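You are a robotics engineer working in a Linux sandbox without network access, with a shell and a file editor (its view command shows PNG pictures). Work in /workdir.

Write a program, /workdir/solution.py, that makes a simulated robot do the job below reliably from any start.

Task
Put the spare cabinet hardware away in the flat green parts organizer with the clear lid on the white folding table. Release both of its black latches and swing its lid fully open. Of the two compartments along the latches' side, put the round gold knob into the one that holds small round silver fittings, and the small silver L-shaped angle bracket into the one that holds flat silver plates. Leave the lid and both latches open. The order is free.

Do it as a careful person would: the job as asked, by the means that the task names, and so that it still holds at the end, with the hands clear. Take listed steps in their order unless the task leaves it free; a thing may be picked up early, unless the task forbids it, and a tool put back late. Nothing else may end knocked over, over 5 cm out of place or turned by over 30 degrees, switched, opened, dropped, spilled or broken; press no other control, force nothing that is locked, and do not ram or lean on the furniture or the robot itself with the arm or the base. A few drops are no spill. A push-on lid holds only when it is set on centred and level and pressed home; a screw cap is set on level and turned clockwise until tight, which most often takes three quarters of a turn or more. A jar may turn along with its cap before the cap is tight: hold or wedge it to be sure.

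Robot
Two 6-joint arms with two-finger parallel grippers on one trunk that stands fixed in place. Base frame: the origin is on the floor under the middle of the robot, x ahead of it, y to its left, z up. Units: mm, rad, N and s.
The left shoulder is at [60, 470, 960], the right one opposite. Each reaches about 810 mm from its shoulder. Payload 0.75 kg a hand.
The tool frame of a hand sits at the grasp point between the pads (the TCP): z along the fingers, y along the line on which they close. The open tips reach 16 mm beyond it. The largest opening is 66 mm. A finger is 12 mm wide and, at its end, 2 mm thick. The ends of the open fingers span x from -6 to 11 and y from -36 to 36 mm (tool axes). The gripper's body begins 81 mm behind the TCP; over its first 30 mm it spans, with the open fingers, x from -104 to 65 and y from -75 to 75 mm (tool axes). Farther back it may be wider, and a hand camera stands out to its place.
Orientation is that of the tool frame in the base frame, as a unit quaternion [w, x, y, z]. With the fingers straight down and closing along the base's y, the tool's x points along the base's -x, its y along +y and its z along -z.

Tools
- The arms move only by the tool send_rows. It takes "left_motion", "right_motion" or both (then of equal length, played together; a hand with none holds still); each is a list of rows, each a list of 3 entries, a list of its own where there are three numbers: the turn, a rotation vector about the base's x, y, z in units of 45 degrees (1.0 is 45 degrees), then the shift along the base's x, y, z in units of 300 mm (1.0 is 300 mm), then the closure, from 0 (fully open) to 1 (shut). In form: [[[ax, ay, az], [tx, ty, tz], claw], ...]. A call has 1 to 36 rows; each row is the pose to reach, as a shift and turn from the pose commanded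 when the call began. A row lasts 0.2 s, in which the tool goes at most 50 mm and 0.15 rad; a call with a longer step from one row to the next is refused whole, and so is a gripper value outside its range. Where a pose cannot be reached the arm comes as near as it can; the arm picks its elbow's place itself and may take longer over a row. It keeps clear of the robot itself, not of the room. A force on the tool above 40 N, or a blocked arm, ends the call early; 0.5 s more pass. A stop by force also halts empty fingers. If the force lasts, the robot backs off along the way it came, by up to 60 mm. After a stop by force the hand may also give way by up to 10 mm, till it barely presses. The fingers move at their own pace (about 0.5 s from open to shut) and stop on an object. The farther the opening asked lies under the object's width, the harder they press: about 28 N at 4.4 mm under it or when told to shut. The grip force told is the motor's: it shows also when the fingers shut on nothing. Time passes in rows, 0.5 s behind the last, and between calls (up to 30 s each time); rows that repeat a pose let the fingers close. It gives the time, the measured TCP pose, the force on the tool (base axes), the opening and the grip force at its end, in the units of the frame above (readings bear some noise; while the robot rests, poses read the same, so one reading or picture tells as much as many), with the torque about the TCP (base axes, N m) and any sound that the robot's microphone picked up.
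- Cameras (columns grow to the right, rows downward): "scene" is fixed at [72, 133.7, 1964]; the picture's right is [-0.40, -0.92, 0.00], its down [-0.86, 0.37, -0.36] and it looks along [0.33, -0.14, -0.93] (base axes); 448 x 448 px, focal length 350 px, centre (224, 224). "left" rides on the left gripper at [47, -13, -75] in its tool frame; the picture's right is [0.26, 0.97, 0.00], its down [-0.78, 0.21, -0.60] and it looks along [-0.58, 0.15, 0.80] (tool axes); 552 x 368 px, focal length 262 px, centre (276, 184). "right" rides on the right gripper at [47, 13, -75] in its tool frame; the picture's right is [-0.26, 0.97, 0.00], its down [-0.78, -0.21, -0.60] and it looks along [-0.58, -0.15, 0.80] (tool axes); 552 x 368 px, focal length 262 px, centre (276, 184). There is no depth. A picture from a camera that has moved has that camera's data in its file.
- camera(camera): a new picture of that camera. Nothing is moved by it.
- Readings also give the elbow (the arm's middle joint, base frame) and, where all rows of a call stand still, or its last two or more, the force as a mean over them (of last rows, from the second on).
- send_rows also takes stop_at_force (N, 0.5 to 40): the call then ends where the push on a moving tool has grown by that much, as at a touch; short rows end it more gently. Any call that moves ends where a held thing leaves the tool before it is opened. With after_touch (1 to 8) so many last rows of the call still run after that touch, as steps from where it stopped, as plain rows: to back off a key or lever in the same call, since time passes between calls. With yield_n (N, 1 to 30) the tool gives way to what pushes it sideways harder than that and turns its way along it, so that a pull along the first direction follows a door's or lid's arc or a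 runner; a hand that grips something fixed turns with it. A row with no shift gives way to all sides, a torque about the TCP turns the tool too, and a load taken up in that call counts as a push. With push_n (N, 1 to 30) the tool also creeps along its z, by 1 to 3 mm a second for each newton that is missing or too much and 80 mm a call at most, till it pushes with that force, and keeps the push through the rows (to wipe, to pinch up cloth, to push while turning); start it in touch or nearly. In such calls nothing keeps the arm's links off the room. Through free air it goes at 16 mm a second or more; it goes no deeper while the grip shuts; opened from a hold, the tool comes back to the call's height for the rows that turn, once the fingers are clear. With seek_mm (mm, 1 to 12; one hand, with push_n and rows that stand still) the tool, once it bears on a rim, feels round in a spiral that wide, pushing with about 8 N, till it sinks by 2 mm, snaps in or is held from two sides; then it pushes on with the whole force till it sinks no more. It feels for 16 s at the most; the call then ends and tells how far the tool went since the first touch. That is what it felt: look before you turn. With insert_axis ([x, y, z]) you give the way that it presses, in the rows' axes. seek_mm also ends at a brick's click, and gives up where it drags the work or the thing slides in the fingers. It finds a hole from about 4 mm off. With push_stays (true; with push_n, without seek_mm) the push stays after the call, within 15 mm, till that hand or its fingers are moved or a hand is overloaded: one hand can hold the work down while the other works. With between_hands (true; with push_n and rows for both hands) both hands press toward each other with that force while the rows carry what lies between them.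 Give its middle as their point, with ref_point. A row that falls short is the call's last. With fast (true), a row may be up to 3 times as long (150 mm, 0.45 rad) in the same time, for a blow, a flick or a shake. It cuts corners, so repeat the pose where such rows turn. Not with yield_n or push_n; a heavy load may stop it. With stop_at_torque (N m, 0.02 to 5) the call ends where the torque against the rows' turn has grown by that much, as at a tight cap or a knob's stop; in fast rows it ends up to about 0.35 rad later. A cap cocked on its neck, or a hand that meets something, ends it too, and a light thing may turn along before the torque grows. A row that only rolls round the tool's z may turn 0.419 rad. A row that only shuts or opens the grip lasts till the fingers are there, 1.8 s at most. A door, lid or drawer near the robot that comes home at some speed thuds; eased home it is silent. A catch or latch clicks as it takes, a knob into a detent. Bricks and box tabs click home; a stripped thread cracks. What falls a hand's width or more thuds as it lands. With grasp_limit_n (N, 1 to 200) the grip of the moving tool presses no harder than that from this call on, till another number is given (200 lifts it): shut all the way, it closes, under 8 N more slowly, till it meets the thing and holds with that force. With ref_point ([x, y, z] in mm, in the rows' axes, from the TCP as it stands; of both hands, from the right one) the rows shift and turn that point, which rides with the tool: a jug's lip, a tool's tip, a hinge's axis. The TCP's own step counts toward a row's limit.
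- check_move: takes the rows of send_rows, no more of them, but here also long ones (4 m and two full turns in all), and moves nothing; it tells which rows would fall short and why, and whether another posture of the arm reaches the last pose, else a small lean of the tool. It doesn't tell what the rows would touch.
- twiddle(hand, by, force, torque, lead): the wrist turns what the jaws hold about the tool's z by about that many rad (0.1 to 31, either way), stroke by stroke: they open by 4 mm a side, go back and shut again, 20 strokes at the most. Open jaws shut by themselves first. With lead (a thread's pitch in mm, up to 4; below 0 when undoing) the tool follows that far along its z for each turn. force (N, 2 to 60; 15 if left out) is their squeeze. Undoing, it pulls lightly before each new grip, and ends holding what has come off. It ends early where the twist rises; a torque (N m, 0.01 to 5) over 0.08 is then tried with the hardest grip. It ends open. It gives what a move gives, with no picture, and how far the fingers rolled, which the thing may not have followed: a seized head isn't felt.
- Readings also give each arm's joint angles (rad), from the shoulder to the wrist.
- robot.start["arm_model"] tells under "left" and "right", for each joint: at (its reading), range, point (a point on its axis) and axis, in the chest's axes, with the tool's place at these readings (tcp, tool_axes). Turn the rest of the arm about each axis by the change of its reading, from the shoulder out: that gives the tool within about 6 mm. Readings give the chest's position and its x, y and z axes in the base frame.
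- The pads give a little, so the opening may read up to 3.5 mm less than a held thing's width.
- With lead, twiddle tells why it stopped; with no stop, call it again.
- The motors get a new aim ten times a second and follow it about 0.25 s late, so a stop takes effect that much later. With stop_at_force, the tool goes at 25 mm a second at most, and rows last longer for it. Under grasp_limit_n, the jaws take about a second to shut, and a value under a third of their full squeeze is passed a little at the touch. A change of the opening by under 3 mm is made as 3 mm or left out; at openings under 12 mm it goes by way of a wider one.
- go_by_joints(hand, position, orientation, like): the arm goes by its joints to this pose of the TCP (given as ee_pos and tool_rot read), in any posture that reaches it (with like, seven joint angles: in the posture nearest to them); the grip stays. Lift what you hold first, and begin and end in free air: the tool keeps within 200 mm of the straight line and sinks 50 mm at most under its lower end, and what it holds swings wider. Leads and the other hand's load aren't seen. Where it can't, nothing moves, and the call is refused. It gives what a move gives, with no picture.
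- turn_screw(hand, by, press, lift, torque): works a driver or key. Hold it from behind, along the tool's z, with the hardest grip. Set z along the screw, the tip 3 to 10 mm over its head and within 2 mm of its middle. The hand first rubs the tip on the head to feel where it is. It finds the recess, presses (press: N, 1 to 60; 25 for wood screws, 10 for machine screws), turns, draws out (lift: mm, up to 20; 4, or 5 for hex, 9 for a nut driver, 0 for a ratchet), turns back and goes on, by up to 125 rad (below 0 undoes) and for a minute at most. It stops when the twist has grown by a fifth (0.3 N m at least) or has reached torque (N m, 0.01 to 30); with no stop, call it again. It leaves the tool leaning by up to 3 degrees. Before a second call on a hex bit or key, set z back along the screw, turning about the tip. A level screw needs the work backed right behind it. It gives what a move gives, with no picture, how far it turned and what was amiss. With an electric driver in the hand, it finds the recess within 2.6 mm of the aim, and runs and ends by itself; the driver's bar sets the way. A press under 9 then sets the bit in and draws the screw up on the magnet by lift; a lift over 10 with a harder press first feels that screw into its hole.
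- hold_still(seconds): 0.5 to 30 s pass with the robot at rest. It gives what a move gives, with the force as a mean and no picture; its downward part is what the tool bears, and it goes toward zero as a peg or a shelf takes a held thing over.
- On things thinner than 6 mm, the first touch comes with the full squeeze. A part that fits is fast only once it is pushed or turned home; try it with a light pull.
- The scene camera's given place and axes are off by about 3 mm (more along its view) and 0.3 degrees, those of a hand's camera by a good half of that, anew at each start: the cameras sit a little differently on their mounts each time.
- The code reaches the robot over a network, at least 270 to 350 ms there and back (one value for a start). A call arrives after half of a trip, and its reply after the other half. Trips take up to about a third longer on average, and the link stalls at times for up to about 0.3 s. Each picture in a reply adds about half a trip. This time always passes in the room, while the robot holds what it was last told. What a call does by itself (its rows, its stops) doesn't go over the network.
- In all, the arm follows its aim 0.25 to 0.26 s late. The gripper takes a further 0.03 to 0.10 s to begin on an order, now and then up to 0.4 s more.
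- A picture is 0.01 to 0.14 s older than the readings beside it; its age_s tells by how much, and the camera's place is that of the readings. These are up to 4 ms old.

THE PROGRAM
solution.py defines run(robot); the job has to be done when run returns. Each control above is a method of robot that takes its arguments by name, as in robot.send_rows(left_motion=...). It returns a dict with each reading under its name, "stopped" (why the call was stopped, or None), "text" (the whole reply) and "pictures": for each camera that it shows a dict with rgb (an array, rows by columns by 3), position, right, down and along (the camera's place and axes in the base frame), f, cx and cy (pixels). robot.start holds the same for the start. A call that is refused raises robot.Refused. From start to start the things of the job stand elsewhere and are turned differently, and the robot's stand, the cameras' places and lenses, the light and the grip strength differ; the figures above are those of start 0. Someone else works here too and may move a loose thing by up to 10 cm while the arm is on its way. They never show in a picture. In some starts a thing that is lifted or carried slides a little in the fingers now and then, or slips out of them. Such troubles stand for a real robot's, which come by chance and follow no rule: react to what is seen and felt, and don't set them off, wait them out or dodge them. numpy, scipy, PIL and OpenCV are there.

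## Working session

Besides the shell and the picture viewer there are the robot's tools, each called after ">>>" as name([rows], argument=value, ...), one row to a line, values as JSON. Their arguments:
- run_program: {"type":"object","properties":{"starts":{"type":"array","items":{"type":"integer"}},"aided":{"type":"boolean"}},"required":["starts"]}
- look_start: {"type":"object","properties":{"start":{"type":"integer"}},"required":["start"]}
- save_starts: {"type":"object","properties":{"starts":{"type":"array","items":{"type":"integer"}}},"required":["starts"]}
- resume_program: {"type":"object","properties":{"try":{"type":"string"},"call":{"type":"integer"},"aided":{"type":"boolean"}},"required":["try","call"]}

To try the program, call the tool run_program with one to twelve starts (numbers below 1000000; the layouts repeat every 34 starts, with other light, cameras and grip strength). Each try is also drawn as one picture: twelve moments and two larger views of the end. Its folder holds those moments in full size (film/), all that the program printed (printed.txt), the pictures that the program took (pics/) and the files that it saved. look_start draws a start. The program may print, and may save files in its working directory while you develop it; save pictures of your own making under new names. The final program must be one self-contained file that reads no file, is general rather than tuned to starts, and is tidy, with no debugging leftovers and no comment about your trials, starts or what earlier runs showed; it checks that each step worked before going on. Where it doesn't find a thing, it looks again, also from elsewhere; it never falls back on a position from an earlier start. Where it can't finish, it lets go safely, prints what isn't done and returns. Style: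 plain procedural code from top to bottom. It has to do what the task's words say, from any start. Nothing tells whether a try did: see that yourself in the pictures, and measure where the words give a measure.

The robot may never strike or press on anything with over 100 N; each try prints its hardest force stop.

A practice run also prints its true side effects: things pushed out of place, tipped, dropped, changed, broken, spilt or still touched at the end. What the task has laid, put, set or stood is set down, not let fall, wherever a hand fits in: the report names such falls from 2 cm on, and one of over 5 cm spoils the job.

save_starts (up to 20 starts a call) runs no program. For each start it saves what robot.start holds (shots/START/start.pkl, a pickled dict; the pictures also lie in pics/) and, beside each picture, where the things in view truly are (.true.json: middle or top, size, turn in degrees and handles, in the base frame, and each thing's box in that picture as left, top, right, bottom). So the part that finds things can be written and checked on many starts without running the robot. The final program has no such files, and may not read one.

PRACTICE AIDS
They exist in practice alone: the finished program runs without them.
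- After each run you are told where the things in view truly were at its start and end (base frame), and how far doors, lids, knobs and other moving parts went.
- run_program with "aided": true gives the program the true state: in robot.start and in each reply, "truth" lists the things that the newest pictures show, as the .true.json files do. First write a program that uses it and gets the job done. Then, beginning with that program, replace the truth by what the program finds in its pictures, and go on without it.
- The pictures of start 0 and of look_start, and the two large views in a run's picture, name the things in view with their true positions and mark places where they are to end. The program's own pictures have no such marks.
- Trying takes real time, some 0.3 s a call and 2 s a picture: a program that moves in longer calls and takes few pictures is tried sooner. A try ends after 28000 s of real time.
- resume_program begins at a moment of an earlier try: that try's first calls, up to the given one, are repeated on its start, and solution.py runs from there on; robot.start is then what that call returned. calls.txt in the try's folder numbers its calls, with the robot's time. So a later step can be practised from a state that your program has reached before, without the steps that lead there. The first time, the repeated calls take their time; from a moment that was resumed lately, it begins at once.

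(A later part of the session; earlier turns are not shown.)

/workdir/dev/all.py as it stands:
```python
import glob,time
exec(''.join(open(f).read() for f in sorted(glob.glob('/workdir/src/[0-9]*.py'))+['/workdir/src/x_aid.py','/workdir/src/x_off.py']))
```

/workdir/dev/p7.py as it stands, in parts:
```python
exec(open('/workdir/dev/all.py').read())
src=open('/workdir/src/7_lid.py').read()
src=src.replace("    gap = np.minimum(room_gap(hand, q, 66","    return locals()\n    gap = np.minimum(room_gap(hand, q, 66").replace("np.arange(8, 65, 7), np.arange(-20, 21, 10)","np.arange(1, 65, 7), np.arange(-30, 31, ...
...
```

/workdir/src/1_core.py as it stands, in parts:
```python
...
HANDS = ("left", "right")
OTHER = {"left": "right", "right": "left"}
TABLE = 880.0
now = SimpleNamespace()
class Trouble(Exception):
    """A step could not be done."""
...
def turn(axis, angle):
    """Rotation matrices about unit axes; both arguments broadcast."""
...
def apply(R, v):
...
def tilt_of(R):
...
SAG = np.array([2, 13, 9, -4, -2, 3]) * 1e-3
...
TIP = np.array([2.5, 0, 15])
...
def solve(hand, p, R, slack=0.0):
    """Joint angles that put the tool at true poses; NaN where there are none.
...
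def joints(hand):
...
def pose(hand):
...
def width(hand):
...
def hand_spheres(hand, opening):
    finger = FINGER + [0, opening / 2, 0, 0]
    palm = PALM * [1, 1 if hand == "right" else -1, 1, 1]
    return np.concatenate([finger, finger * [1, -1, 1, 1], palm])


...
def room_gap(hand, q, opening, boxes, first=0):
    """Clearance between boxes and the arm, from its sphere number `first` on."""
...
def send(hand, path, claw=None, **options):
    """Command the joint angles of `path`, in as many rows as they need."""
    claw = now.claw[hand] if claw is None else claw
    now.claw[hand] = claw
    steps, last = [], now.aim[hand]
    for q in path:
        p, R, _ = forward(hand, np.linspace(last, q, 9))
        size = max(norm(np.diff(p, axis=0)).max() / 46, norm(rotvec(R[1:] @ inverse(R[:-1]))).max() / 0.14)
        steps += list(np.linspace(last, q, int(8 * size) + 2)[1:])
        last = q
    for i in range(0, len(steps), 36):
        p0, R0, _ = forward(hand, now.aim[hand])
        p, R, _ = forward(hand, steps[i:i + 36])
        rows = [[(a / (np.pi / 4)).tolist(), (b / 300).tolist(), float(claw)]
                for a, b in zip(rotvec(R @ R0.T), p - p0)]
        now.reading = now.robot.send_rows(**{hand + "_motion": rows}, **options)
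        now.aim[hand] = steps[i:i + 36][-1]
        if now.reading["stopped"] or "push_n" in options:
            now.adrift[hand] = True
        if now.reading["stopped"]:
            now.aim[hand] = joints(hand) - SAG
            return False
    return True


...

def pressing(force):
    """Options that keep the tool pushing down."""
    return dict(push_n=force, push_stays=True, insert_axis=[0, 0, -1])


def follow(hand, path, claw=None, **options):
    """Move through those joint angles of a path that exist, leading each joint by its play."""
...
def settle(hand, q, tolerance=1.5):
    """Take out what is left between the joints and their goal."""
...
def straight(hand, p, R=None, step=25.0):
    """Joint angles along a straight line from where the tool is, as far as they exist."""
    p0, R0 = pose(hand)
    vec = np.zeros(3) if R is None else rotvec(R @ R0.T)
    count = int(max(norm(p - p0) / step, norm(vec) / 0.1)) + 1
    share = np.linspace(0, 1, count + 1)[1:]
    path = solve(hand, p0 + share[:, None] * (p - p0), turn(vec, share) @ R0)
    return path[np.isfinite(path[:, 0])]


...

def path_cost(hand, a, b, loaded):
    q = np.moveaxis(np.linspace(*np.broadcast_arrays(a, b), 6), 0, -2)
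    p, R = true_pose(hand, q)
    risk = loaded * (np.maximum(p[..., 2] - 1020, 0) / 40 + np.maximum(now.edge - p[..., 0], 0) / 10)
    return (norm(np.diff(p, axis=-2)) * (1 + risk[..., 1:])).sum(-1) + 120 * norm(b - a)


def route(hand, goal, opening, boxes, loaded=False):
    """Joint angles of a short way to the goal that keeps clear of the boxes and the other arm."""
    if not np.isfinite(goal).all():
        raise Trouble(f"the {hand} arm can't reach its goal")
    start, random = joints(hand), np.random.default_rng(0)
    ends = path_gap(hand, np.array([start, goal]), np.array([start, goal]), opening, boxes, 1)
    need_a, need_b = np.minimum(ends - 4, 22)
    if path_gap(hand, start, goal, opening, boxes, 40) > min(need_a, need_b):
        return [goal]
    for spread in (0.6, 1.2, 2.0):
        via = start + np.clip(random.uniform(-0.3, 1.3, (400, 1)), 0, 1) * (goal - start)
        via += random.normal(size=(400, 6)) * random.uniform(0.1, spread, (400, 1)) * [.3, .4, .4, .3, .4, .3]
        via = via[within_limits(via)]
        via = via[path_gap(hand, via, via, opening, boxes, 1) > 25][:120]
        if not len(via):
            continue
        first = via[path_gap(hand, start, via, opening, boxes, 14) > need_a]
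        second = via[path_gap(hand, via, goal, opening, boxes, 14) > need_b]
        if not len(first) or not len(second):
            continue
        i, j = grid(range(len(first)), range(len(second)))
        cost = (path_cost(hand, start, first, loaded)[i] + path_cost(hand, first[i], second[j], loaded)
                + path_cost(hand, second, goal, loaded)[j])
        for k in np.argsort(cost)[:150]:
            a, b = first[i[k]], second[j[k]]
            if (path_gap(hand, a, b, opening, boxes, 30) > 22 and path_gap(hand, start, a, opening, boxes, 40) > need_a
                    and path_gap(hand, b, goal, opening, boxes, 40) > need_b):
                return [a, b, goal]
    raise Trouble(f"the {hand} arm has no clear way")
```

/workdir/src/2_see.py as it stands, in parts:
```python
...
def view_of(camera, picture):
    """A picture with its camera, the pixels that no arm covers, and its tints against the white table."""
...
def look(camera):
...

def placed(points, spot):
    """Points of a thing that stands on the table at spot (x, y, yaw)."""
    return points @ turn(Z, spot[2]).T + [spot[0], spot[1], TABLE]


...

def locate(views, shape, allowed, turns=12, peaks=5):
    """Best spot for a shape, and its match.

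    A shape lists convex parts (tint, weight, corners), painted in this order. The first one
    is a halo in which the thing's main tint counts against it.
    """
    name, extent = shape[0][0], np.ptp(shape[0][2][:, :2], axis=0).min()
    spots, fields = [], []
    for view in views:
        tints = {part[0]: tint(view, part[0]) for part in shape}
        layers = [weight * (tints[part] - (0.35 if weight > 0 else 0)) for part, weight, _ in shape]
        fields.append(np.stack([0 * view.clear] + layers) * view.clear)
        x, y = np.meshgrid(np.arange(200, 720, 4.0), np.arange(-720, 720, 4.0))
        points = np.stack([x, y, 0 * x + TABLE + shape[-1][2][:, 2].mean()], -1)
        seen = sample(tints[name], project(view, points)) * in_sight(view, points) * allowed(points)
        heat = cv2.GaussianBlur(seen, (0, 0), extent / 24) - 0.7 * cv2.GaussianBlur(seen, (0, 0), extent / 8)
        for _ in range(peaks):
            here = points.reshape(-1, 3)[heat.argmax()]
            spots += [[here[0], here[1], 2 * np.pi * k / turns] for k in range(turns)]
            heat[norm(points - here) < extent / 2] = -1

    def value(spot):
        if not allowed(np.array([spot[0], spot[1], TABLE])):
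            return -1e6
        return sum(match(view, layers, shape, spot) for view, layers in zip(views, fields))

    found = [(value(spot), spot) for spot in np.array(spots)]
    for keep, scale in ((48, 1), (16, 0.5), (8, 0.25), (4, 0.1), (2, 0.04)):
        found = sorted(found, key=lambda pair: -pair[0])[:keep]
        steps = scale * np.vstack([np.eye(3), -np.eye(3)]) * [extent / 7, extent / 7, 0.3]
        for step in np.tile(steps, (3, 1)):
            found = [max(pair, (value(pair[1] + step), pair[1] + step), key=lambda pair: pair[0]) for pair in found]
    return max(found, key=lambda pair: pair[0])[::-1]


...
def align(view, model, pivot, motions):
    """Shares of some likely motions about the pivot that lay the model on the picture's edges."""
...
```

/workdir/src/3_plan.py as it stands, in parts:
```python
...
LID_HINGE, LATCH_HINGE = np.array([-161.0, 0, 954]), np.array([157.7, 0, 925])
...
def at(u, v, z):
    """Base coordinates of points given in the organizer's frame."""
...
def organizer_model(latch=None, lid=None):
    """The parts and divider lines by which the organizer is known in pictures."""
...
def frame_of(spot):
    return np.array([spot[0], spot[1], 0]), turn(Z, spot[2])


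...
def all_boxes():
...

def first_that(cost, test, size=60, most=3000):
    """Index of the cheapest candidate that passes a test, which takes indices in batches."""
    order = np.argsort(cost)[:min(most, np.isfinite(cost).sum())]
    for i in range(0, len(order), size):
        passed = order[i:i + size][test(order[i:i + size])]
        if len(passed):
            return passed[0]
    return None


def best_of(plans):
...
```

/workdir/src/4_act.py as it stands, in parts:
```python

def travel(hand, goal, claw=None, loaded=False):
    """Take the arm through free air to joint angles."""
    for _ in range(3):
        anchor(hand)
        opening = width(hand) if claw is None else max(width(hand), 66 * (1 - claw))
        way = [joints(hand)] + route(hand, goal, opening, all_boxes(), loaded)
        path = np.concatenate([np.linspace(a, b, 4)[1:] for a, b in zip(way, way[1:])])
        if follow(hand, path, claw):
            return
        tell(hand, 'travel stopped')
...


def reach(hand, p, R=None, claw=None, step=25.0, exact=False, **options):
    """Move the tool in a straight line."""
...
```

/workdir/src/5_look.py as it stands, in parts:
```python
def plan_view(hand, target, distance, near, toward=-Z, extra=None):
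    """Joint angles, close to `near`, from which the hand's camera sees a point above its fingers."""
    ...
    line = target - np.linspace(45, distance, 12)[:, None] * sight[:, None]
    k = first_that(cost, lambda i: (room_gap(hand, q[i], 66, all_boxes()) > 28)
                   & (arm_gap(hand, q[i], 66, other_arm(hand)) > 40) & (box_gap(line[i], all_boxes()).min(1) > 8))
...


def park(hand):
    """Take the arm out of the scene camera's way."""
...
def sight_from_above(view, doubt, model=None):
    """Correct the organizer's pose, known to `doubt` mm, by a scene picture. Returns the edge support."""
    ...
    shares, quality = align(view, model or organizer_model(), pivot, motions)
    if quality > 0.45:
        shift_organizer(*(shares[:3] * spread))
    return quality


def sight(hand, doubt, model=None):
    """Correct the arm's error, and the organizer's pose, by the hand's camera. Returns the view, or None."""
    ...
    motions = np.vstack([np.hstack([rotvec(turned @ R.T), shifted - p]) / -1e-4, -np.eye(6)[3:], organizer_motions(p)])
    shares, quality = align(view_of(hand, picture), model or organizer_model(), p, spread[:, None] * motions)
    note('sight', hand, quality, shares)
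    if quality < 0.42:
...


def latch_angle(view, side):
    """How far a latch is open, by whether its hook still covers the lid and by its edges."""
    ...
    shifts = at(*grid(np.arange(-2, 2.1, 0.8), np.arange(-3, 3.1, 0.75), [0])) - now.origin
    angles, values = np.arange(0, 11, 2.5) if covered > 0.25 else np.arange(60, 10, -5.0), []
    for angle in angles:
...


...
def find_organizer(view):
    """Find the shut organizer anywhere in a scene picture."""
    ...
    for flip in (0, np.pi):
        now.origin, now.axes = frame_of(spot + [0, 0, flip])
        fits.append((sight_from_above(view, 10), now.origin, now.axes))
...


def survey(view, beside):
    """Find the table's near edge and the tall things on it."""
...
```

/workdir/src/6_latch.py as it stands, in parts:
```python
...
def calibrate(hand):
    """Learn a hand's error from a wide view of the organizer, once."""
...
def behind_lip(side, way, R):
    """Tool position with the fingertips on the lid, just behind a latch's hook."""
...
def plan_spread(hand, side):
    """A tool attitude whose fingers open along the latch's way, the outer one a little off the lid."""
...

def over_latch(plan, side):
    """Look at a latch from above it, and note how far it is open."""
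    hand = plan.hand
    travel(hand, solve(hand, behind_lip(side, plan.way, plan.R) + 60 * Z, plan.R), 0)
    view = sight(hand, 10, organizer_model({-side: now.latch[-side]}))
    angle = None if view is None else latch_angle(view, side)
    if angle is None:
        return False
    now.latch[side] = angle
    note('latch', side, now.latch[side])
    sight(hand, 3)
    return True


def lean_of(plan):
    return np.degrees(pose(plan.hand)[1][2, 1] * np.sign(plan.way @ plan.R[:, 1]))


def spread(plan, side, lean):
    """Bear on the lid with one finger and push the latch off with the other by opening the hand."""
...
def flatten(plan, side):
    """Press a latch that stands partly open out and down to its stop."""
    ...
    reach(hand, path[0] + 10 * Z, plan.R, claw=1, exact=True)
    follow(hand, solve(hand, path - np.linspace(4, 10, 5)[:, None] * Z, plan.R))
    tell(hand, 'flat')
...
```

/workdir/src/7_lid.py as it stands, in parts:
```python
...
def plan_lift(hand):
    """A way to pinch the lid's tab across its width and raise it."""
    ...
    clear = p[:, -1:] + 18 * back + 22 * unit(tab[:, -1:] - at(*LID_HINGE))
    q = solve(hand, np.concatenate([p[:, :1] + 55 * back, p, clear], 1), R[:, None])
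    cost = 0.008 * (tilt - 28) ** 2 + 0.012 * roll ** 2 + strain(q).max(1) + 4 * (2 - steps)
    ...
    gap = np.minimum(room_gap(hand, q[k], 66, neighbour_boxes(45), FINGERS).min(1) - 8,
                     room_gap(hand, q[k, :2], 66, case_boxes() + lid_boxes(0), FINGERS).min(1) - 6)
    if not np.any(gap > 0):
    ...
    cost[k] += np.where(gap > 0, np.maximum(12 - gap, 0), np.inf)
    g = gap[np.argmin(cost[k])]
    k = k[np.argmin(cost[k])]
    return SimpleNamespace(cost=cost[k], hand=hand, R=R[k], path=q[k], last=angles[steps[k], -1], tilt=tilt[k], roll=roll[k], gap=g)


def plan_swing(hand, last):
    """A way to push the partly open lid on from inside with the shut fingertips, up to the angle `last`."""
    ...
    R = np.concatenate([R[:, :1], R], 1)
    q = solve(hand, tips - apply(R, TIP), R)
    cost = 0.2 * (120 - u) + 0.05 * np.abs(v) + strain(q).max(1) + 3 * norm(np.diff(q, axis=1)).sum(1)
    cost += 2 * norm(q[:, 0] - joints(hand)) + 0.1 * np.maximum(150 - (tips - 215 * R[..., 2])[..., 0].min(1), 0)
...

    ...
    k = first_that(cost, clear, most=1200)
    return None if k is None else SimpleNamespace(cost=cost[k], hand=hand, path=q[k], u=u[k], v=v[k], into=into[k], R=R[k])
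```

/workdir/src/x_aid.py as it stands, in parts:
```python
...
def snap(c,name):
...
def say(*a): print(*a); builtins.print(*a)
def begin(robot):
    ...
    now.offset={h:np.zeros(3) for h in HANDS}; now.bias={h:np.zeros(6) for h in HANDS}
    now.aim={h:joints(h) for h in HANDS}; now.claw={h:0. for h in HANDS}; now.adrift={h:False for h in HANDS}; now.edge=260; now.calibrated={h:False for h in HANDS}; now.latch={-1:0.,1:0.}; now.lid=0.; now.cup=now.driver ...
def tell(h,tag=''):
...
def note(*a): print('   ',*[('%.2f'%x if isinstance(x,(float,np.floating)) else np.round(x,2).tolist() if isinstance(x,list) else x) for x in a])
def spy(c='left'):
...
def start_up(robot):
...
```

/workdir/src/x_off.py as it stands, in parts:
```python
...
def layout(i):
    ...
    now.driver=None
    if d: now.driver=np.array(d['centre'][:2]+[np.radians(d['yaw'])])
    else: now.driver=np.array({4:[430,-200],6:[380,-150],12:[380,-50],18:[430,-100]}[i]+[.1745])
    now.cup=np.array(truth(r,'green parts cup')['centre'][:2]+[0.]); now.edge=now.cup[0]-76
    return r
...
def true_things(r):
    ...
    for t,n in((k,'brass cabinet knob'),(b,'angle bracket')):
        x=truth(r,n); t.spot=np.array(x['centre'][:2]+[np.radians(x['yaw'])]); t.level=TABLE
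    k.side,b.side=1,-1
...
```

View /workdir/dev/m2.png

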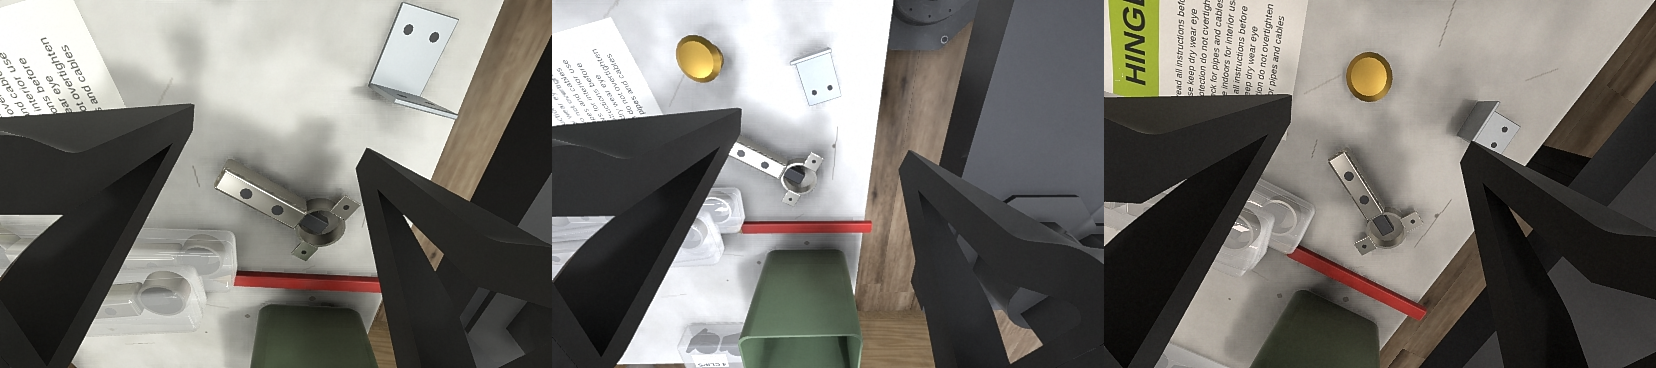

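```bash
cd /workdir && python - <<'E'
def sub(p,a,b,n=1):
    s=open(p).read(); assert a in s,(p,a); open(p,'w').write(s.replace(a,b) if n==0 else s.replace(a,b,n))
p='/workdir/src/1_core.py'
sub(p,"    return np.concatenate([finger, finger * [1, -1, 1, 1], palm])","    load = [[0, 0, 14, 24]] if now.loaded[hand] else np.zeros((0, 4))\n    return np.concatenate([finger, finger * [1, -1, 1, 1], palm, load])")
sub(p,'''        now.reading = now.robot.send_rows(**{hand + "_motion": rows}, **options)
        now.aim[hand] = steps[i:i + 36][-1]
        if now.reading["stopped"] or "push_n" in options:
            now.adrift[hand] = True
        if now.reading["stopped"]:
            now.aim[hand] = joints(hand) - SAG
            return False
''','''        now.reading = now.robot.send_rows(**{hand + "_motion": rows}, **options)
        now.aim[hand] = steps[i:i + 36][-1]
        if now.reading["stopped"]:
            now.aim[hand], now.adrift[hand] = joints(hand) - SAG, True
            now.loaded[hand] &= "left the tool" not in now.reading["stopped"]
            return False
''')
sub(p,'''def pressing(force):''','''def grip(hand, opening, **options):
    """Move the fingers alone."""
    send(hand, [now.aim[hand]] * 3, 1 - opening / 66, **options)


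def pressing(force):''')
sub(p,"turn(vec, share) @ R0)","turn(vec, share) @ R0, 1)")
sub(p,"def path_cost(hand, a, b, loaded):","def path_cost(hand, a, b):")
sub(p,"risk = loaded * (","risk = now.loaded[hand] * (")
sub(p,"def route(hand, goal, opening, boxes, loaded=False):","def route(hand, goal, opening, boxes):")
sub(p,", loaded)",")",0)
p='/workdir/src/2_see.py'
sub(p,'''def placed(points, spot):
    """Points of a thing that stands on the table at spot (x, y, yaw)."""
    return points @ turn(Z, spot[2]).T + [spot[0], spot[1], TABLE]''','''def placed(points, spot):
    """Points of a thing that stands at spot (x, y, z, yaw)."""
    return points @ turn(Z, spot[3]).T + spot[:3]''')
sub(p,"def locate(views, shape, allowed, turns=12, peaks=5):","def locate(views, shape, allowed, turns=12, peaks=5, level=TABLE):")
sub(p,"0 * x + TABLE + shape","0 * x + level + shape")
sub(p,"[[here[0], here[1], 2 * np.pi","[[here[0], here[1], level, 2 * np.pi")
sub(p,"if not allowed(np.array([spot[0], spot[1], TABLE])):","if not allowed(spot[:3]):")
sub(p,"steps = scale * np.vstack([np.eye(3), -np.eye(3)]) * [extent / 7, extent / 7, 0.3]","steps = scale * np.diag([extent / 7, extent / 7, 0, 0.3])[[0, 1, 3]]")
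sub(p,"np.tile(steps, (3, 1))","np.tile(np.vstack([steps, -steps]), (3, 1))")
p='/workdir/src/3_plan.py'
sub(p,"turn(Z, spot[2])","turn(Z, spot[3])")
sub(p,'''def first_that(''','''def plan_of(hand, cost, p, R, **more):
    """A plan whose tool poses are kept in the organizer's frame, so that they follow it."""
    return SimpleNamespace(hand=hand, cost=cost, p=(p - now.origin) @ now.axes, R=now.axes.T @ R, **more)


def path_of(plan, shift=0 * Z):
    return solve(plan.hand, at(*(plan.p + shift).T), now.axes @ plan.R, 1)


def supposing(question, **state):
    """The answer to a question about a state other than the present one."""
    kept = {name: getattr(now, name) for name in state}
    vars(now).update(state)
    answer = question()
    vars(now).update(kept)
    return answer


def first_that(''')
p='/workdir/src/4_act.py'
sub(p,'''def travel(hand, goal, claw=None, loaded=False):
    """Take the arm through free air to joint angles."""
''','''def travel(hand, goal, claw=None):
    """Take the arm through free air to joint angles, unless it loses its load on the way."""
    loaded = now.loaded[hand]
''')
sub(p,"all_boxes(), loaded)","all_boxes())")
sub(p,"if follow(hand, path, claw):","if follow(hand, path, claw) or loaded != now.loaded[hand]:")
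p='/workdir/src/5_look.py'
sub(p,'''def sight(hand, doubt, model=None):''','''def sight(hand, doubt, models=None):''')
sub(p,'''    shares, quality = align(view_of(hand, picture), model or organizer_model(), p, spread[:, None] * motions)
''','''    view = view_of(hand, picture)
    fits = [align(view, model, p, spread[:, None] * motions) for model in models or [organizer_model()]]
    shares, quality = max(fits, key=lambda fit: fit[1])
''')
sub(p,"note('sight', hand, quality, shares)","note('sight', hand, [f[1] for f in fits], shares)")
sub(p,"np.arange(0, 11, 2.5) if covered > 0.25 else np.arange(60, 10, -5.0), []","np.arange(0, 11, 2.5) if covered > 0.68 else np.arange(60, 10, -5.0), []")
sub(p,"spot + [0, 0, flip]","spot + [0, 0, 0, flip]")
sub(p,'''def survey(''','''def track(doubt):
    """Find the organizer again from above, after it may have moved by `doubt` mm."""
    for hand in HANDS:
        park(hand)
    view = look("scene")
    for factor in (1, 2, 4):
        if sight_from_above(view, doubt * factor) > 0.45:
            return view
    if now.lid > 5 or not find_organizer(view):
        raise Trouble("the organizer isn't found")
    return view


def survey(''')
sub(p,'''    if quality > 0.45:
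        shift''','''    note('above', quality, shares)
    if quality > 0.45:
        shift''')
p='/workdir/src/x_aid.py'
sub(p,"now.edge=260;","now.edge=260; now.loaded={h:False for h in HANDS};")
p='/workdir/src/x_off.py'
sub(p,"d['centre'][:2]+[np.radians(d['yaw'])]","d['centre'][:2]+[TABLE,np.radians(d['yaw'])]")
sub(p,"[i]+[.1745]","[i]+[TABLE,.1745]")
sub(p,"['centre'][:2]+[0.]","['centre'][:2]+[TABLE,0.]")
sub(p,"x['centre'][:2]+[np.radians(x['yaw'])]); t.level=TABLE","x['centre'][:2]+[TABLE,np.radians(x['yaw'])])")
p='/workdir/src/6_latch.py'
s=open(p).read()
a=s.index('def over_latch'); b=s.index('def lean_of')
s=s[:a]+'''def over_latch(plan, side):
    """Look at a latch from above it, and note how far it is open. Returns whether it was seen."""
    hand = plan.hand
    goal = solve(hand, behind_lip(side, plan.way, plan.R) + 60 * Z, plan.R, 1)
    if np.isnan(goal).any():
        return False
    travel(hand, goal, 0)
    view = sight(hand, 8, [organizer_model({**now.latch, side: angle}) for angle in (0, 26, 60)])
    angle = None if view is None else latch_angle(view, side)
    if angle is None:
        return False
    now.latch[side] = angle
    note('latch', side, now.latch[side])
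    return sight(hand, 3) is not None


'''+s[b:]
s=s.replace("np.linspace(4, 10, 5)[:, None] * Z, plan.R))","np.linspace(4, 10, 5)[:, None] * Z, plan.R, 1))")
s+='''

def take_turn(hand):
    park(OTHER[hand])
    calibrate(hand)


def open_latch(side):
    """Push a latch off the lid and press it down, until it is seen to be open."""
    leans = [6.5, 8, 5.5, 7.5, 6.5]
    for _ in range(9):
        plan = best_of(plan_spread(hand, side) for hand in HANDS)
        if plan is None:
            make_room()
            continue
        note('spread', side, plan.hand, plan.cost, tilt_of(plan.R))
        take_turn(plan.hand)
        if not over_latch(plan, side):
            track(12)
        elif now.latch[side] >= 45:
            return
        elif now.latch[side] > 10:
            flatten(plan, side)
        elif leans:
            spread(plan, side, leans.pop(0))
    raise Trouble("a latch doesn't open")
'''
open(p,'w').write(s)

p='/workdir/src/7_lid.py'
s=open(p).read()
s=s.replace('''    q = solve(hand, np.concatenate([p[:, :1] + 55 * back, p, clear], 1), R[:, None])''','''    p = np.concatenate([p[:, :1] + 55 * back, p[:, :1] + 30 * back, p, clear], 1)
    q = solve(hand, p, R[:, None])''')
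s=s.replace("room_gap(hand, q[k, :2], 66, case","room_gap(hand, q[k, :3], 66, case")
s=s.replace("    g = gap[np.argmin(cost[k])]\n","")
s=s.replace("return SimpleNamespace(cost=cost[k], hand=hand, R=R[k], path=q[k], last=angles[steps[k], -1], tilt=tilt[k], roll=roll[k], gap=g)","return plan_of(hand, cost[k], p[k], R[k], last=angles[steps[k], -1], tilt=tilt[k], roll=roll[k])")
s=s.replace('''    q = solve(hand, tips - apply(R, TIP), R)
''','''    p = tips - apply(R, TIP)
    q = solve(hand, p, R)
''')
s=s.replace("SimpleNamespace(cost=cost[k], hand=hand, path=q[k], u=u[k], v=v[k], into=into[k], R=R[k])","plan_of(hand, cost[k], p[k], R[k], u=u[k], v=v[k], into=into[k])")
s+='''

def lift(plan, aside):
    """Pinch the tab, aiming `aside` mm along it, raise it and let it go. Returns whether it was held."""
    hand = plan.hand
    travel(hand, path_of(plan)[0], 0)
    if sight(hand, 6) is None:
        return False
    follow(hand, path_of(plan, aside * Y)[1:2])
    settle(hand, path_of(plan, aside * Y)[1], 1)
    sight(hand, 2)
    path = path_of(plan, aside * Y)
    settle(hand, path[1], 1)
    tell(hand, 'over tab')
    follow(hand, np.linspace(path[1], path[2], 4)[1:])
    tell(hand, 'at tab')
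    spy(hand)
    p, R = pose(hand)
    held = (at(*plan.p[2]) - p) @ R[:, 2] < 7
    if held:
        grip(hand, 0, grasp_limit_n=16)
        held = 50 < width(hand) < 64
        tell(hand, 'pinch')
        spy(hand)
    if held:
        follow(hand, path[3:-1], grasp_limit_n=16)
        tell(hand, 'raised')
        spy(hand)
        now.lid = plan.last
    grip(hand, 66, grasp_limit_n=200)
    follow(hand, path[-1:] if held else path[:1])
    spy(hand)
    return held


def swing(plan):
    hand = plan.hand
    travel(hand, path_of(plan)[0], 1)
    spy(hand)
    path = path_of(plan)
    for part in (path[1:4], path[4:7], path[7:9], path[9:]):
        follow(hand, part)
        tell(hand, 'swing')
        p, R = pose(hand); d = (p + R @ TIP - at(*LID_HINGE)) @ now.axes
        note('tip angle', np.degrees(np.arctan2(d[2], d[0])), 'radius', np.hypot(d[0], d[2]))
        spy('scene')
    now.lid = 105
    follow(hand, path[-2:-1])
    p, R = pose(hand)
    reach(hand, p - 50 * R[:, 2])
'''
open(p,'w').write(s)
E
cat > dev/e21.py <<'E'

def make_room(): raise Trouble('no plan')
def run(robot):
    start_up(robot)
    try:
        for side in (1,-1): open_latch(side)
        spy('scene')
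        for aside in (0,3,-3):
            plan=best_of(plan_lift(h) for h in HANDS); note('lift',plan.hand,plan.cost,plan.tilt,plan.roll,plan.last); take_turn(plan.hand)
            if lift(plan,aside): break
        snap(plan.hand,'a0'); track(8); snap('scene','a1')
        plan=best_of(plan_swing(h,111) for h in HANDS); note('swing',plan.hand,plan.cost,plan.u,plan.v,plan.into); take_turn(plan.hand)
        swing(plan); snap(plan.hand,'a2')
        track(8); snap('scene','a3'); spy('scene')
        for h in HANDS:
            for k,(t,d) in enumerate([(at(75,0,930),260),(at(75,57,930),170)]):
                q=plan_view(h,t,d,joints(h))
                if q is not None: take_turn(h); travel(h,q,0); sight(h,4); snap(h,'b%s%d'%(h[0],k))
    except Trouble as e: say(e)
    pickle.dump(robot.start,open('start.pkl','wb'))
E
mv src/8_carry.py dev/8_carry_draft.py; ./mk e21
```

```text
(no output)
```

>>> run_program(starts=[25,19,11,6], aided=true)

```text
start 25: the program ran to its end; ended at 150 s after 112 calls; force stops 0; side effects: none; picture: runs/021_start25/film.png
truly, at the start (base frame, mm): organizer left latch middle [233.0, -51.0, 957.0], turned to 0.0 degrees (shut 0.0, open 60.0); organizer right latch middle [231.0, -181.0, 957.0], turned to 0.0 degrees (shut 0.0, open 60.0); organizer lid middle [390.0, -119.0, 970.0], turned to -0.0 degrees (shut 0.0, open 105.0); brass cabinet knob middle [405.0, 52.0, 893.0], turned -142.0 degrees; angle bracket middle [312.0, 73.0, 900.0], turned 115.0 degrees; impact driver middle [380.0, -450.0, 1018.0], turned 10.0 degrees; impact driver chuck middle [459.0, -436.0, 1071.0], turned to 0.0 degrees (shut 0.0, open 360.0); impact driver battery middle [385.0, -449.0, 908.0], turned 10.0 degrees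; plinth clip pack middle [400.0, 440.0, 896.0], turned 0.0 degrees; green parts cup middle [320.0, 310.0, 935.0], turned -90.0 degrees; lid middle [550.0, -640.0, 1120.0], turned -90.0 degrees; cam fitting middle [305.0, 325.0, 890.0], turned -95.0 degrees; cam fitting middle [335.0, 325.0, 890.0], turned -93.0 degrees; twist drill bit middle [300.0, -620.0, 884.0], turned -90.0 degrees; cam fitting middle [304.0, 296.0, 890.0], turned -88.0 degrees; cam fitting middle [336.0, 294.0, 890.0], turned -93.0 degrees
truly, at the end (base frame, mm): organizer left latch middle [224.0, -104.0, 941.0], turned to 59.4 degrees (shut 0.0, open 60.0); organizer right latch middle [243.0, -233.0, 941.0], turned to 60.0 degrees (shut 0.0, open 60.0); organizer lid middle [633.0, -108.0, 1105.0], turned to 105.0 degrees (shut 0.0, open 105.0); brass cabinet knob middle [405.0, 52.0, 893.0], turned -142.0 degrees; organizer's front right compartment top [352.0, -208.0, 884.0], turned -79.0 degrees; angle bracket middle [312.0, 73.0, 900.0], turned 115.0 degrees; organizer's front left compartment top [335.0, -95.0, 884.0], turned -79.0 degrees; cam fitting middle [386.0, -228.0, 890.0], turned -82.0 degrees; cam fitting middle [324.0, -236.0, 890.0], turned -84.0 degrees; cam fitting middle [379.0, -180.0, 890.0], turned -86.0 degrees; cam fitting middle [318.0, -189.0, 890.0], turned -77.0 degrees; parts organizer middle [415.0, -141.0, 916.0], turned -81.0 degrees; fluted dowel middle [478.0, -213.0, 889.0], turned -85.0 degrees; fluted dowel middle [471.0, -167.0, 889.0], turned -78.0 degrees; hinge mounting plate middle [370.0, -114.0, 889.0], turned -83.0 degrees; hinge mounting plate middle [308.0, -123.0, 889.0], turned -79.0 degrees
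truly, parts that move: organizer left latch turns from 0 (shut) to 60 (open) degrees: 0 at the start, 0 to 60 on the way, 59.4 at the end; organizer right latch turns from 0 (shut) to 60 (open) degrees: 0 at the start, 0 to 60 on the way, 60 at the end; organizer lid turns from 0 (shut) to 105 (open) degrees: -0 at the start, -0 to 105 on the way, 105 at the end; impact driver chuck turns from 0 (shut) to 360 (open) degrees: 0 at the start, 0 to 0 on the way, 0 at the end; impact driver direction switch slides from 0 (shut) to 7 (open) mm: 0 at the start, 0 to 0 on the way, 0 at the end; impact driver trigger slides from 0 (shut) to 8 (open) mm: -0 at the start, -0 to -0 on the way, -0 at the end; impact driver battery release catch turns from 0 (shut) to 14 (open) degrees: -0 at the start, -0 to -0 on the way, -0 at the end

start 19: the program crashed; ended at 136 s after 107 calls; force stops 0; side effects: none; picture: runs/021_start19/film.png
truly, at the start (base frame, mm): organizer left latch middle [465.0, 127.0, 957.0], turned to 0.0 degrees (shut 0.0, open 60.0); organizer right latch middle [335.0, 127.0, 957.0], turned to 0.0 degrees (shut 0.0, open 60.0); organizer lid middle [400.0, -31.0, 970.0], turned to -0.0 degrees (shut 0.0, open 105.0); brass cabinet knob middle [408.0, 229.0, 893.0], turned -102.0 degrees; organizer's front right compartment top [343.0, 43.0, 884.0], turned -178.0 degrees; angle bracket middle [326.0, 179.0, 900.0], turned 173.0 degrees; organizer's front left compartment top [457.0, 43.0, 884.0], turned -178.0 degrees; green parts cup middle [370.0, 460.0, 935.0], turned -90.0 degrees; impact driver middle [430.0, -300.0, 1018.0], turned 10.0 degrees; cam fitting middle [355.0, 475.0, 890.0], turned -95.0 degrees; cam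 fitting middle [354.0, 446.0, 890.0], turned -88.0 degrees; twist drill bit middle [350.0, -470.0, 884.0], turned -90.0 degrees; cam fitting middle [385.0, 475.0, 890.0], turned -93.0 degrees; cam fitting middle [386.0, 444.0, 890.0], turned -93.0 degrees; impact driver chuck middle [509.0, -286.0, 1071.0], turned to 0.0 degrees (shut 0.0, open 360.0); carpenter pencil middle [367.0, 380.0, 883.0], turned 0.0 degrees
truly, at the end (base frame, mm): organizer left latch middle [482.0, 101.0, 941.0], turned to 60.0 degrees (shut 0.0, open 60.0); organizer right latch middle [352.0, 110.0, 941.0], turned to 60.0 degrees (shut 0.0, open 60.0); organizer lid middle [404.0, -79.0, 970.0], turned to -0.0 degrees (shut 0.0, open 105.0); brass cabinet knob middle [408.0, 229.0, 893.0], turned -102.0 degrees; angle bracket middle [380.0, 143.0, 900.0], turned 173.0 degrees; organizer's front left compartment top [466.0, -9.0, 884.0], turned 178.0 degrees; green parts cup middle [370.0, 460.0, 935.0], turned -90.0 degrees; twist drill bit middle [350.0, -470.0, 884.0], turned -90.0 degrees; impact driver middle [430.0, -300.0, 1018.0], turned 10.0 degrees; carpenter pencil middle [368.0, 380.0, 883.0], turned 0.0 degrees; lid middle [600.0, -490.0, 1120.0], turned -90.0 degrees; impact driver chuck middle [509.0, -286.0, 1071.0], turned to 0.0 degrees (shut 0.0, open 360.0); water bottle middle [600.0, -490.0, 1001.0], turned -90.0 degrees; cup hinge middle [400.0, 300.0, 888.0], turned -30.0 degrees; impact driver battery middle [435.0, -299.0, 908.0], turned 10.0 degrees
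truly, parts that move: organizer left latch turns from 0 (shut) to 60 (open) degrees: 0 at the start, 0 to 60 on the way, 60 at the end; organizer right latch turns from 0 (shut) to 60 (open) degrees: 0 at the start, 0 to 60 on the way, 60 at the end; organizer lid turns from 0 (shut) to 105 (open) degrees: -0 at the start, -0 to -0 on the way, -0 at the end; impact driver chuck turns from 0 (shut) to 360 (open) degrees: 0 at the start, 0 to 0 on the way, 0 at the end
Traceback (most recent call last):
  File "solution.py", line 1205, in run
    plan=best_of(plan_swing(h,111) for h in HANDS); note('swing',plan.hand,plan.cost,plan.u,plan.v,plan.into); take_turn(plan.hand)
                                                                 ^^^^^^^^^
AttributeError: 'NoneType' object has no attribute 'hand'

start 11: the program ran to its end; ended at 143 s after 93 calls; force stops 1, the hardest at 40 N; side effects: none; picture: runs/021_start11/film.png
truly, at the start (base frame, mm): organizer left latch middle [328.0, -107.0, 957.0], turned to 0.0 degrees (shut 0.0, open 60.0); organizer right latch middle [457.0, -117.0, 957.0], turned to 0.0 degrees (shut 0.0, open 60.0); organizer lid middle [406.0, 45.0, 970.0], turned to -0.0 degrees (shut 0.0, open 105.0); brass cabinet knob middle [382.0, 277.0, 893.0], turned -122.0 degrees; organizer's front right compartment top [456.0, -33.0, 884.0], turned -3.0 degrees; angle bracket middle [311.0, 272.0, 900.0], turned 131.0 degrees; organizer's front left compartment top [343.0, -24.0, 884.0], turned -3.0 degrees; green parts cup middle [320.0, 510.0, 935.0], turned -90.0 degrees; lid middle [550.0, -440.0, 1120.0], turned -90.0 degrees; impact driver middle [380.0, -250.0, 1018.0], turned 10.0 degrees; cam fitting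 middle [304.0, 496.0, 890.0], turned -88.0 degrees; cam fitting middle [336.0, 494.0, 890.0], turned -93.0 degrees; cam fitting middle [305.0, 525.0, 890.0], turned -95.0 degrees; cam fitting middle [335.0, 525.0, 890.0], turned -93.0 degrees; carpenter pencil middle [317.0, 430.0, 883.0], turned 0.0 degrees; twist drill bit middle [300.0, -420.0, 884.0], turned -90.0 degrees
truly, at the end (base frame, mm): organizer left latch middle [284.0, -88.0, 944.0], turned to 53.4 degrees (shut 0.0, open 60.0); organizer right latch middle [408.0, -127.0, 941.0], turned to 60.0 degrees (shut 0.0, open 60.0); organizer lid middle [460.0, 279.0, 1105.0], turned to 105.0 degrees (shut 0.0, open 105.0); brass cabinet knob middle [382.0, 277.0, 893.0], turned -122.0 degrees; organizer's front right compartment top [432.0, -18.0, 884.0], turned -14.0 degrees; angle bracket middle [311.0, 272.0, 900.0], turned 131.0 degrees; organizer's front left compartment top [323.0, 14.0, 884.0], turned -14.0 degrees; cam fitting middle [416.0, 15.0, 890.0], turned -21.0 degrees; parts organizer middle [398.0, 67.0, 916.0], turned -16.0 degrees; cam fitting middle [463.0, 2.0, 890.0], turned -17.0 degrees; cam fitting middle [400.0, -43.0, 890.0], turned -11.0 degrees; fluted dowel middle [443.0, 104.0, 889.0], turned -12.0 degrees; fluted dowel middle [487.0, 91.0, 889.0], turned -19.0 degrees; cam fitting middle [445.0, -57.0, 890.0], turned -19.0 degrees; hinge mounting plate middle [353.0, 34.0, 889.0], turned -17.0 degrees; hinge mounting plate middle [335.0, -25.0, 889.0], turned -15.0 degrees
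truly, parts that move: organizer left latch turns from 0 (shut) to 60 (open) degrees: 0 at the start, 0 to 53.4 on the way, 53.4 at the end; organizer right latch turns from 0 (shut) to 60 (open) degrees: 0 at the start, 0 to 60 on the way, 60 at the end; organizer lid turns from 0 (shut) to 105 (open) degrees: -0 at the start, -0 to 105 on the way, 105 at the end; impact driver chuck turns from 0 (shut) to 360 (open) degrees: 0 at the start, 0 to 0 on the way, -0 at the end; impact driver battery release catch turns from 0 (shut) to 14 (open) degrees: -0 at the start, -0 to -0 on the way, -0 at the end; impact driver direction switch slides from 0 (shut) to 7 (open) mm: 0 at the start, 0 to 0 on the way, 0 at the end; impact driver trigger slides from 0 (shut) to 8 (open) mm: -0 at the start, -0 to -0 on the way, -0 at the end
the left arm has no clear way

start 6: the program ran to its end; ended at 174 s after 120 calls; force stops 0; side effects: none; picture: runs/021_start6/film.png
truly, at the start (base frame, mm): organizer left latch middle [227.0, 199.0, 957.0], turned to 0.0 degrees (shut 0.0, open 60.0); organizer right latch middle [246.0, 70.0, 957.0], turned to 0.0 degrees (shut 0.0, open 60.0); organizer lid middle [392.0, 158.0, 970.0], turned to -0.0 degrees (shut 0.0, open 105.0); brass cabinet knob middle [357.0, 351.0, 893.0], turned -66.0 degrees; organizer's front right compartment top [327.0, 90.0, 884.0], turned -80.0 degrees; angle bracket middle [281.0, 337.0, 900.0], turned -54.0 degrees; organizer's front left compartment top [310.0, 203.0, 884.0], turned -80.0 degrees; green parts cup middle [320.0, 610.0, 935.0], turned -90.0 degrees; cup hinge middle [350.0, 450.0, 888.0], turned -30.0 degrees; carpenter pencil middle [317.0, 530.0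, 883.0], turned 0.0 degrees; cam fitting middle [305.0, 625.0, 890.0], turned -95.0 degrees; cam fitting middle [335.0, 625.0, 890.0], turned -93.0 degrees; twist drill bit middle [300.0, -320.0, 884.0], turned -90.0 degrees; hinge pack middle [510.0, 525.0, 919.0], turned 9.0 degrees; hinge pack middle [490.0, 502.0, 893.0], turned 1.0 degrees; water bottle middle [550.0, -340.0, 1001.0], turned -90.0 degrees
truly, at the end (base frame, mm): organizer left latch middle [213.0, 231.0, 941.0], turned to 60.0 degrees (shut 0.0, open 60.0); organizer right latch middle [221.0, 101.0, 941.0], turned to 60.0 degrees (shut 0.0, open 60.0); organizer lid middle [620.0, 192.0, 1105.0], turned to 105.0 degrees (shut 0.0, open 105.0); brass cabinet knob middle [357.0, 351.0, 893.0], turned -66.0 degrees; organizer's front right compartment top [332.0, 116.0, 884.0], turned -84.0 degrees; angle bracket middle [281.0, 337.0, 900.0], turned -54.0 degrees; organizer's front left compartment top [324.0, 230.0, 884.0], turned -84.0 degrees; cam fitting middle [303.0, 90.0, 890.0], turned -88.0 degrees; cam fitting middle [301.0, 137.0, 890.0], turned -81.0 degrees; cam fitting middle [366.0, 94.0, 890.0], turned -87.0 degrees; cam fitting middle [362.0, 142.0, 890.0], turned -91.0 degrees; hinge mounting plate middle [296.0, 205.0, 889.0], turned -85.0 degrees; parts organizer middle [400.0, 178.0, 916.0], turned -86.0 degrees; hinge mounting plate middle [359.0, 208.0, 889.0], turned -87.0 degrees; fluted dowel middle [459.0, 101.0, 889.0], turned -89.0 degrees; fluted dowel middle [455.0, 147.0, 889.0], turned -82.0 degrees
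truly, parts that move: organizer left latch turns from 0 (shut) to 60 (open) degrees: 0 at the start, 0 to 60 on the way, 60 at the end; organizer right latch turns from 0 (shut) to 60 (open) degrees: 0 at the start, 0 to 60 on the way, 60 at the end; organizer lid turns from 0 (shut) to 105 (open) degrees: -0 at the start, -0 to 105 on the way, 105 at the end; impact driver chuck turns from 0 (shut) to 360 (open) degrees: 0 at the start, 0 to 0 on the way, 0 at the end
```

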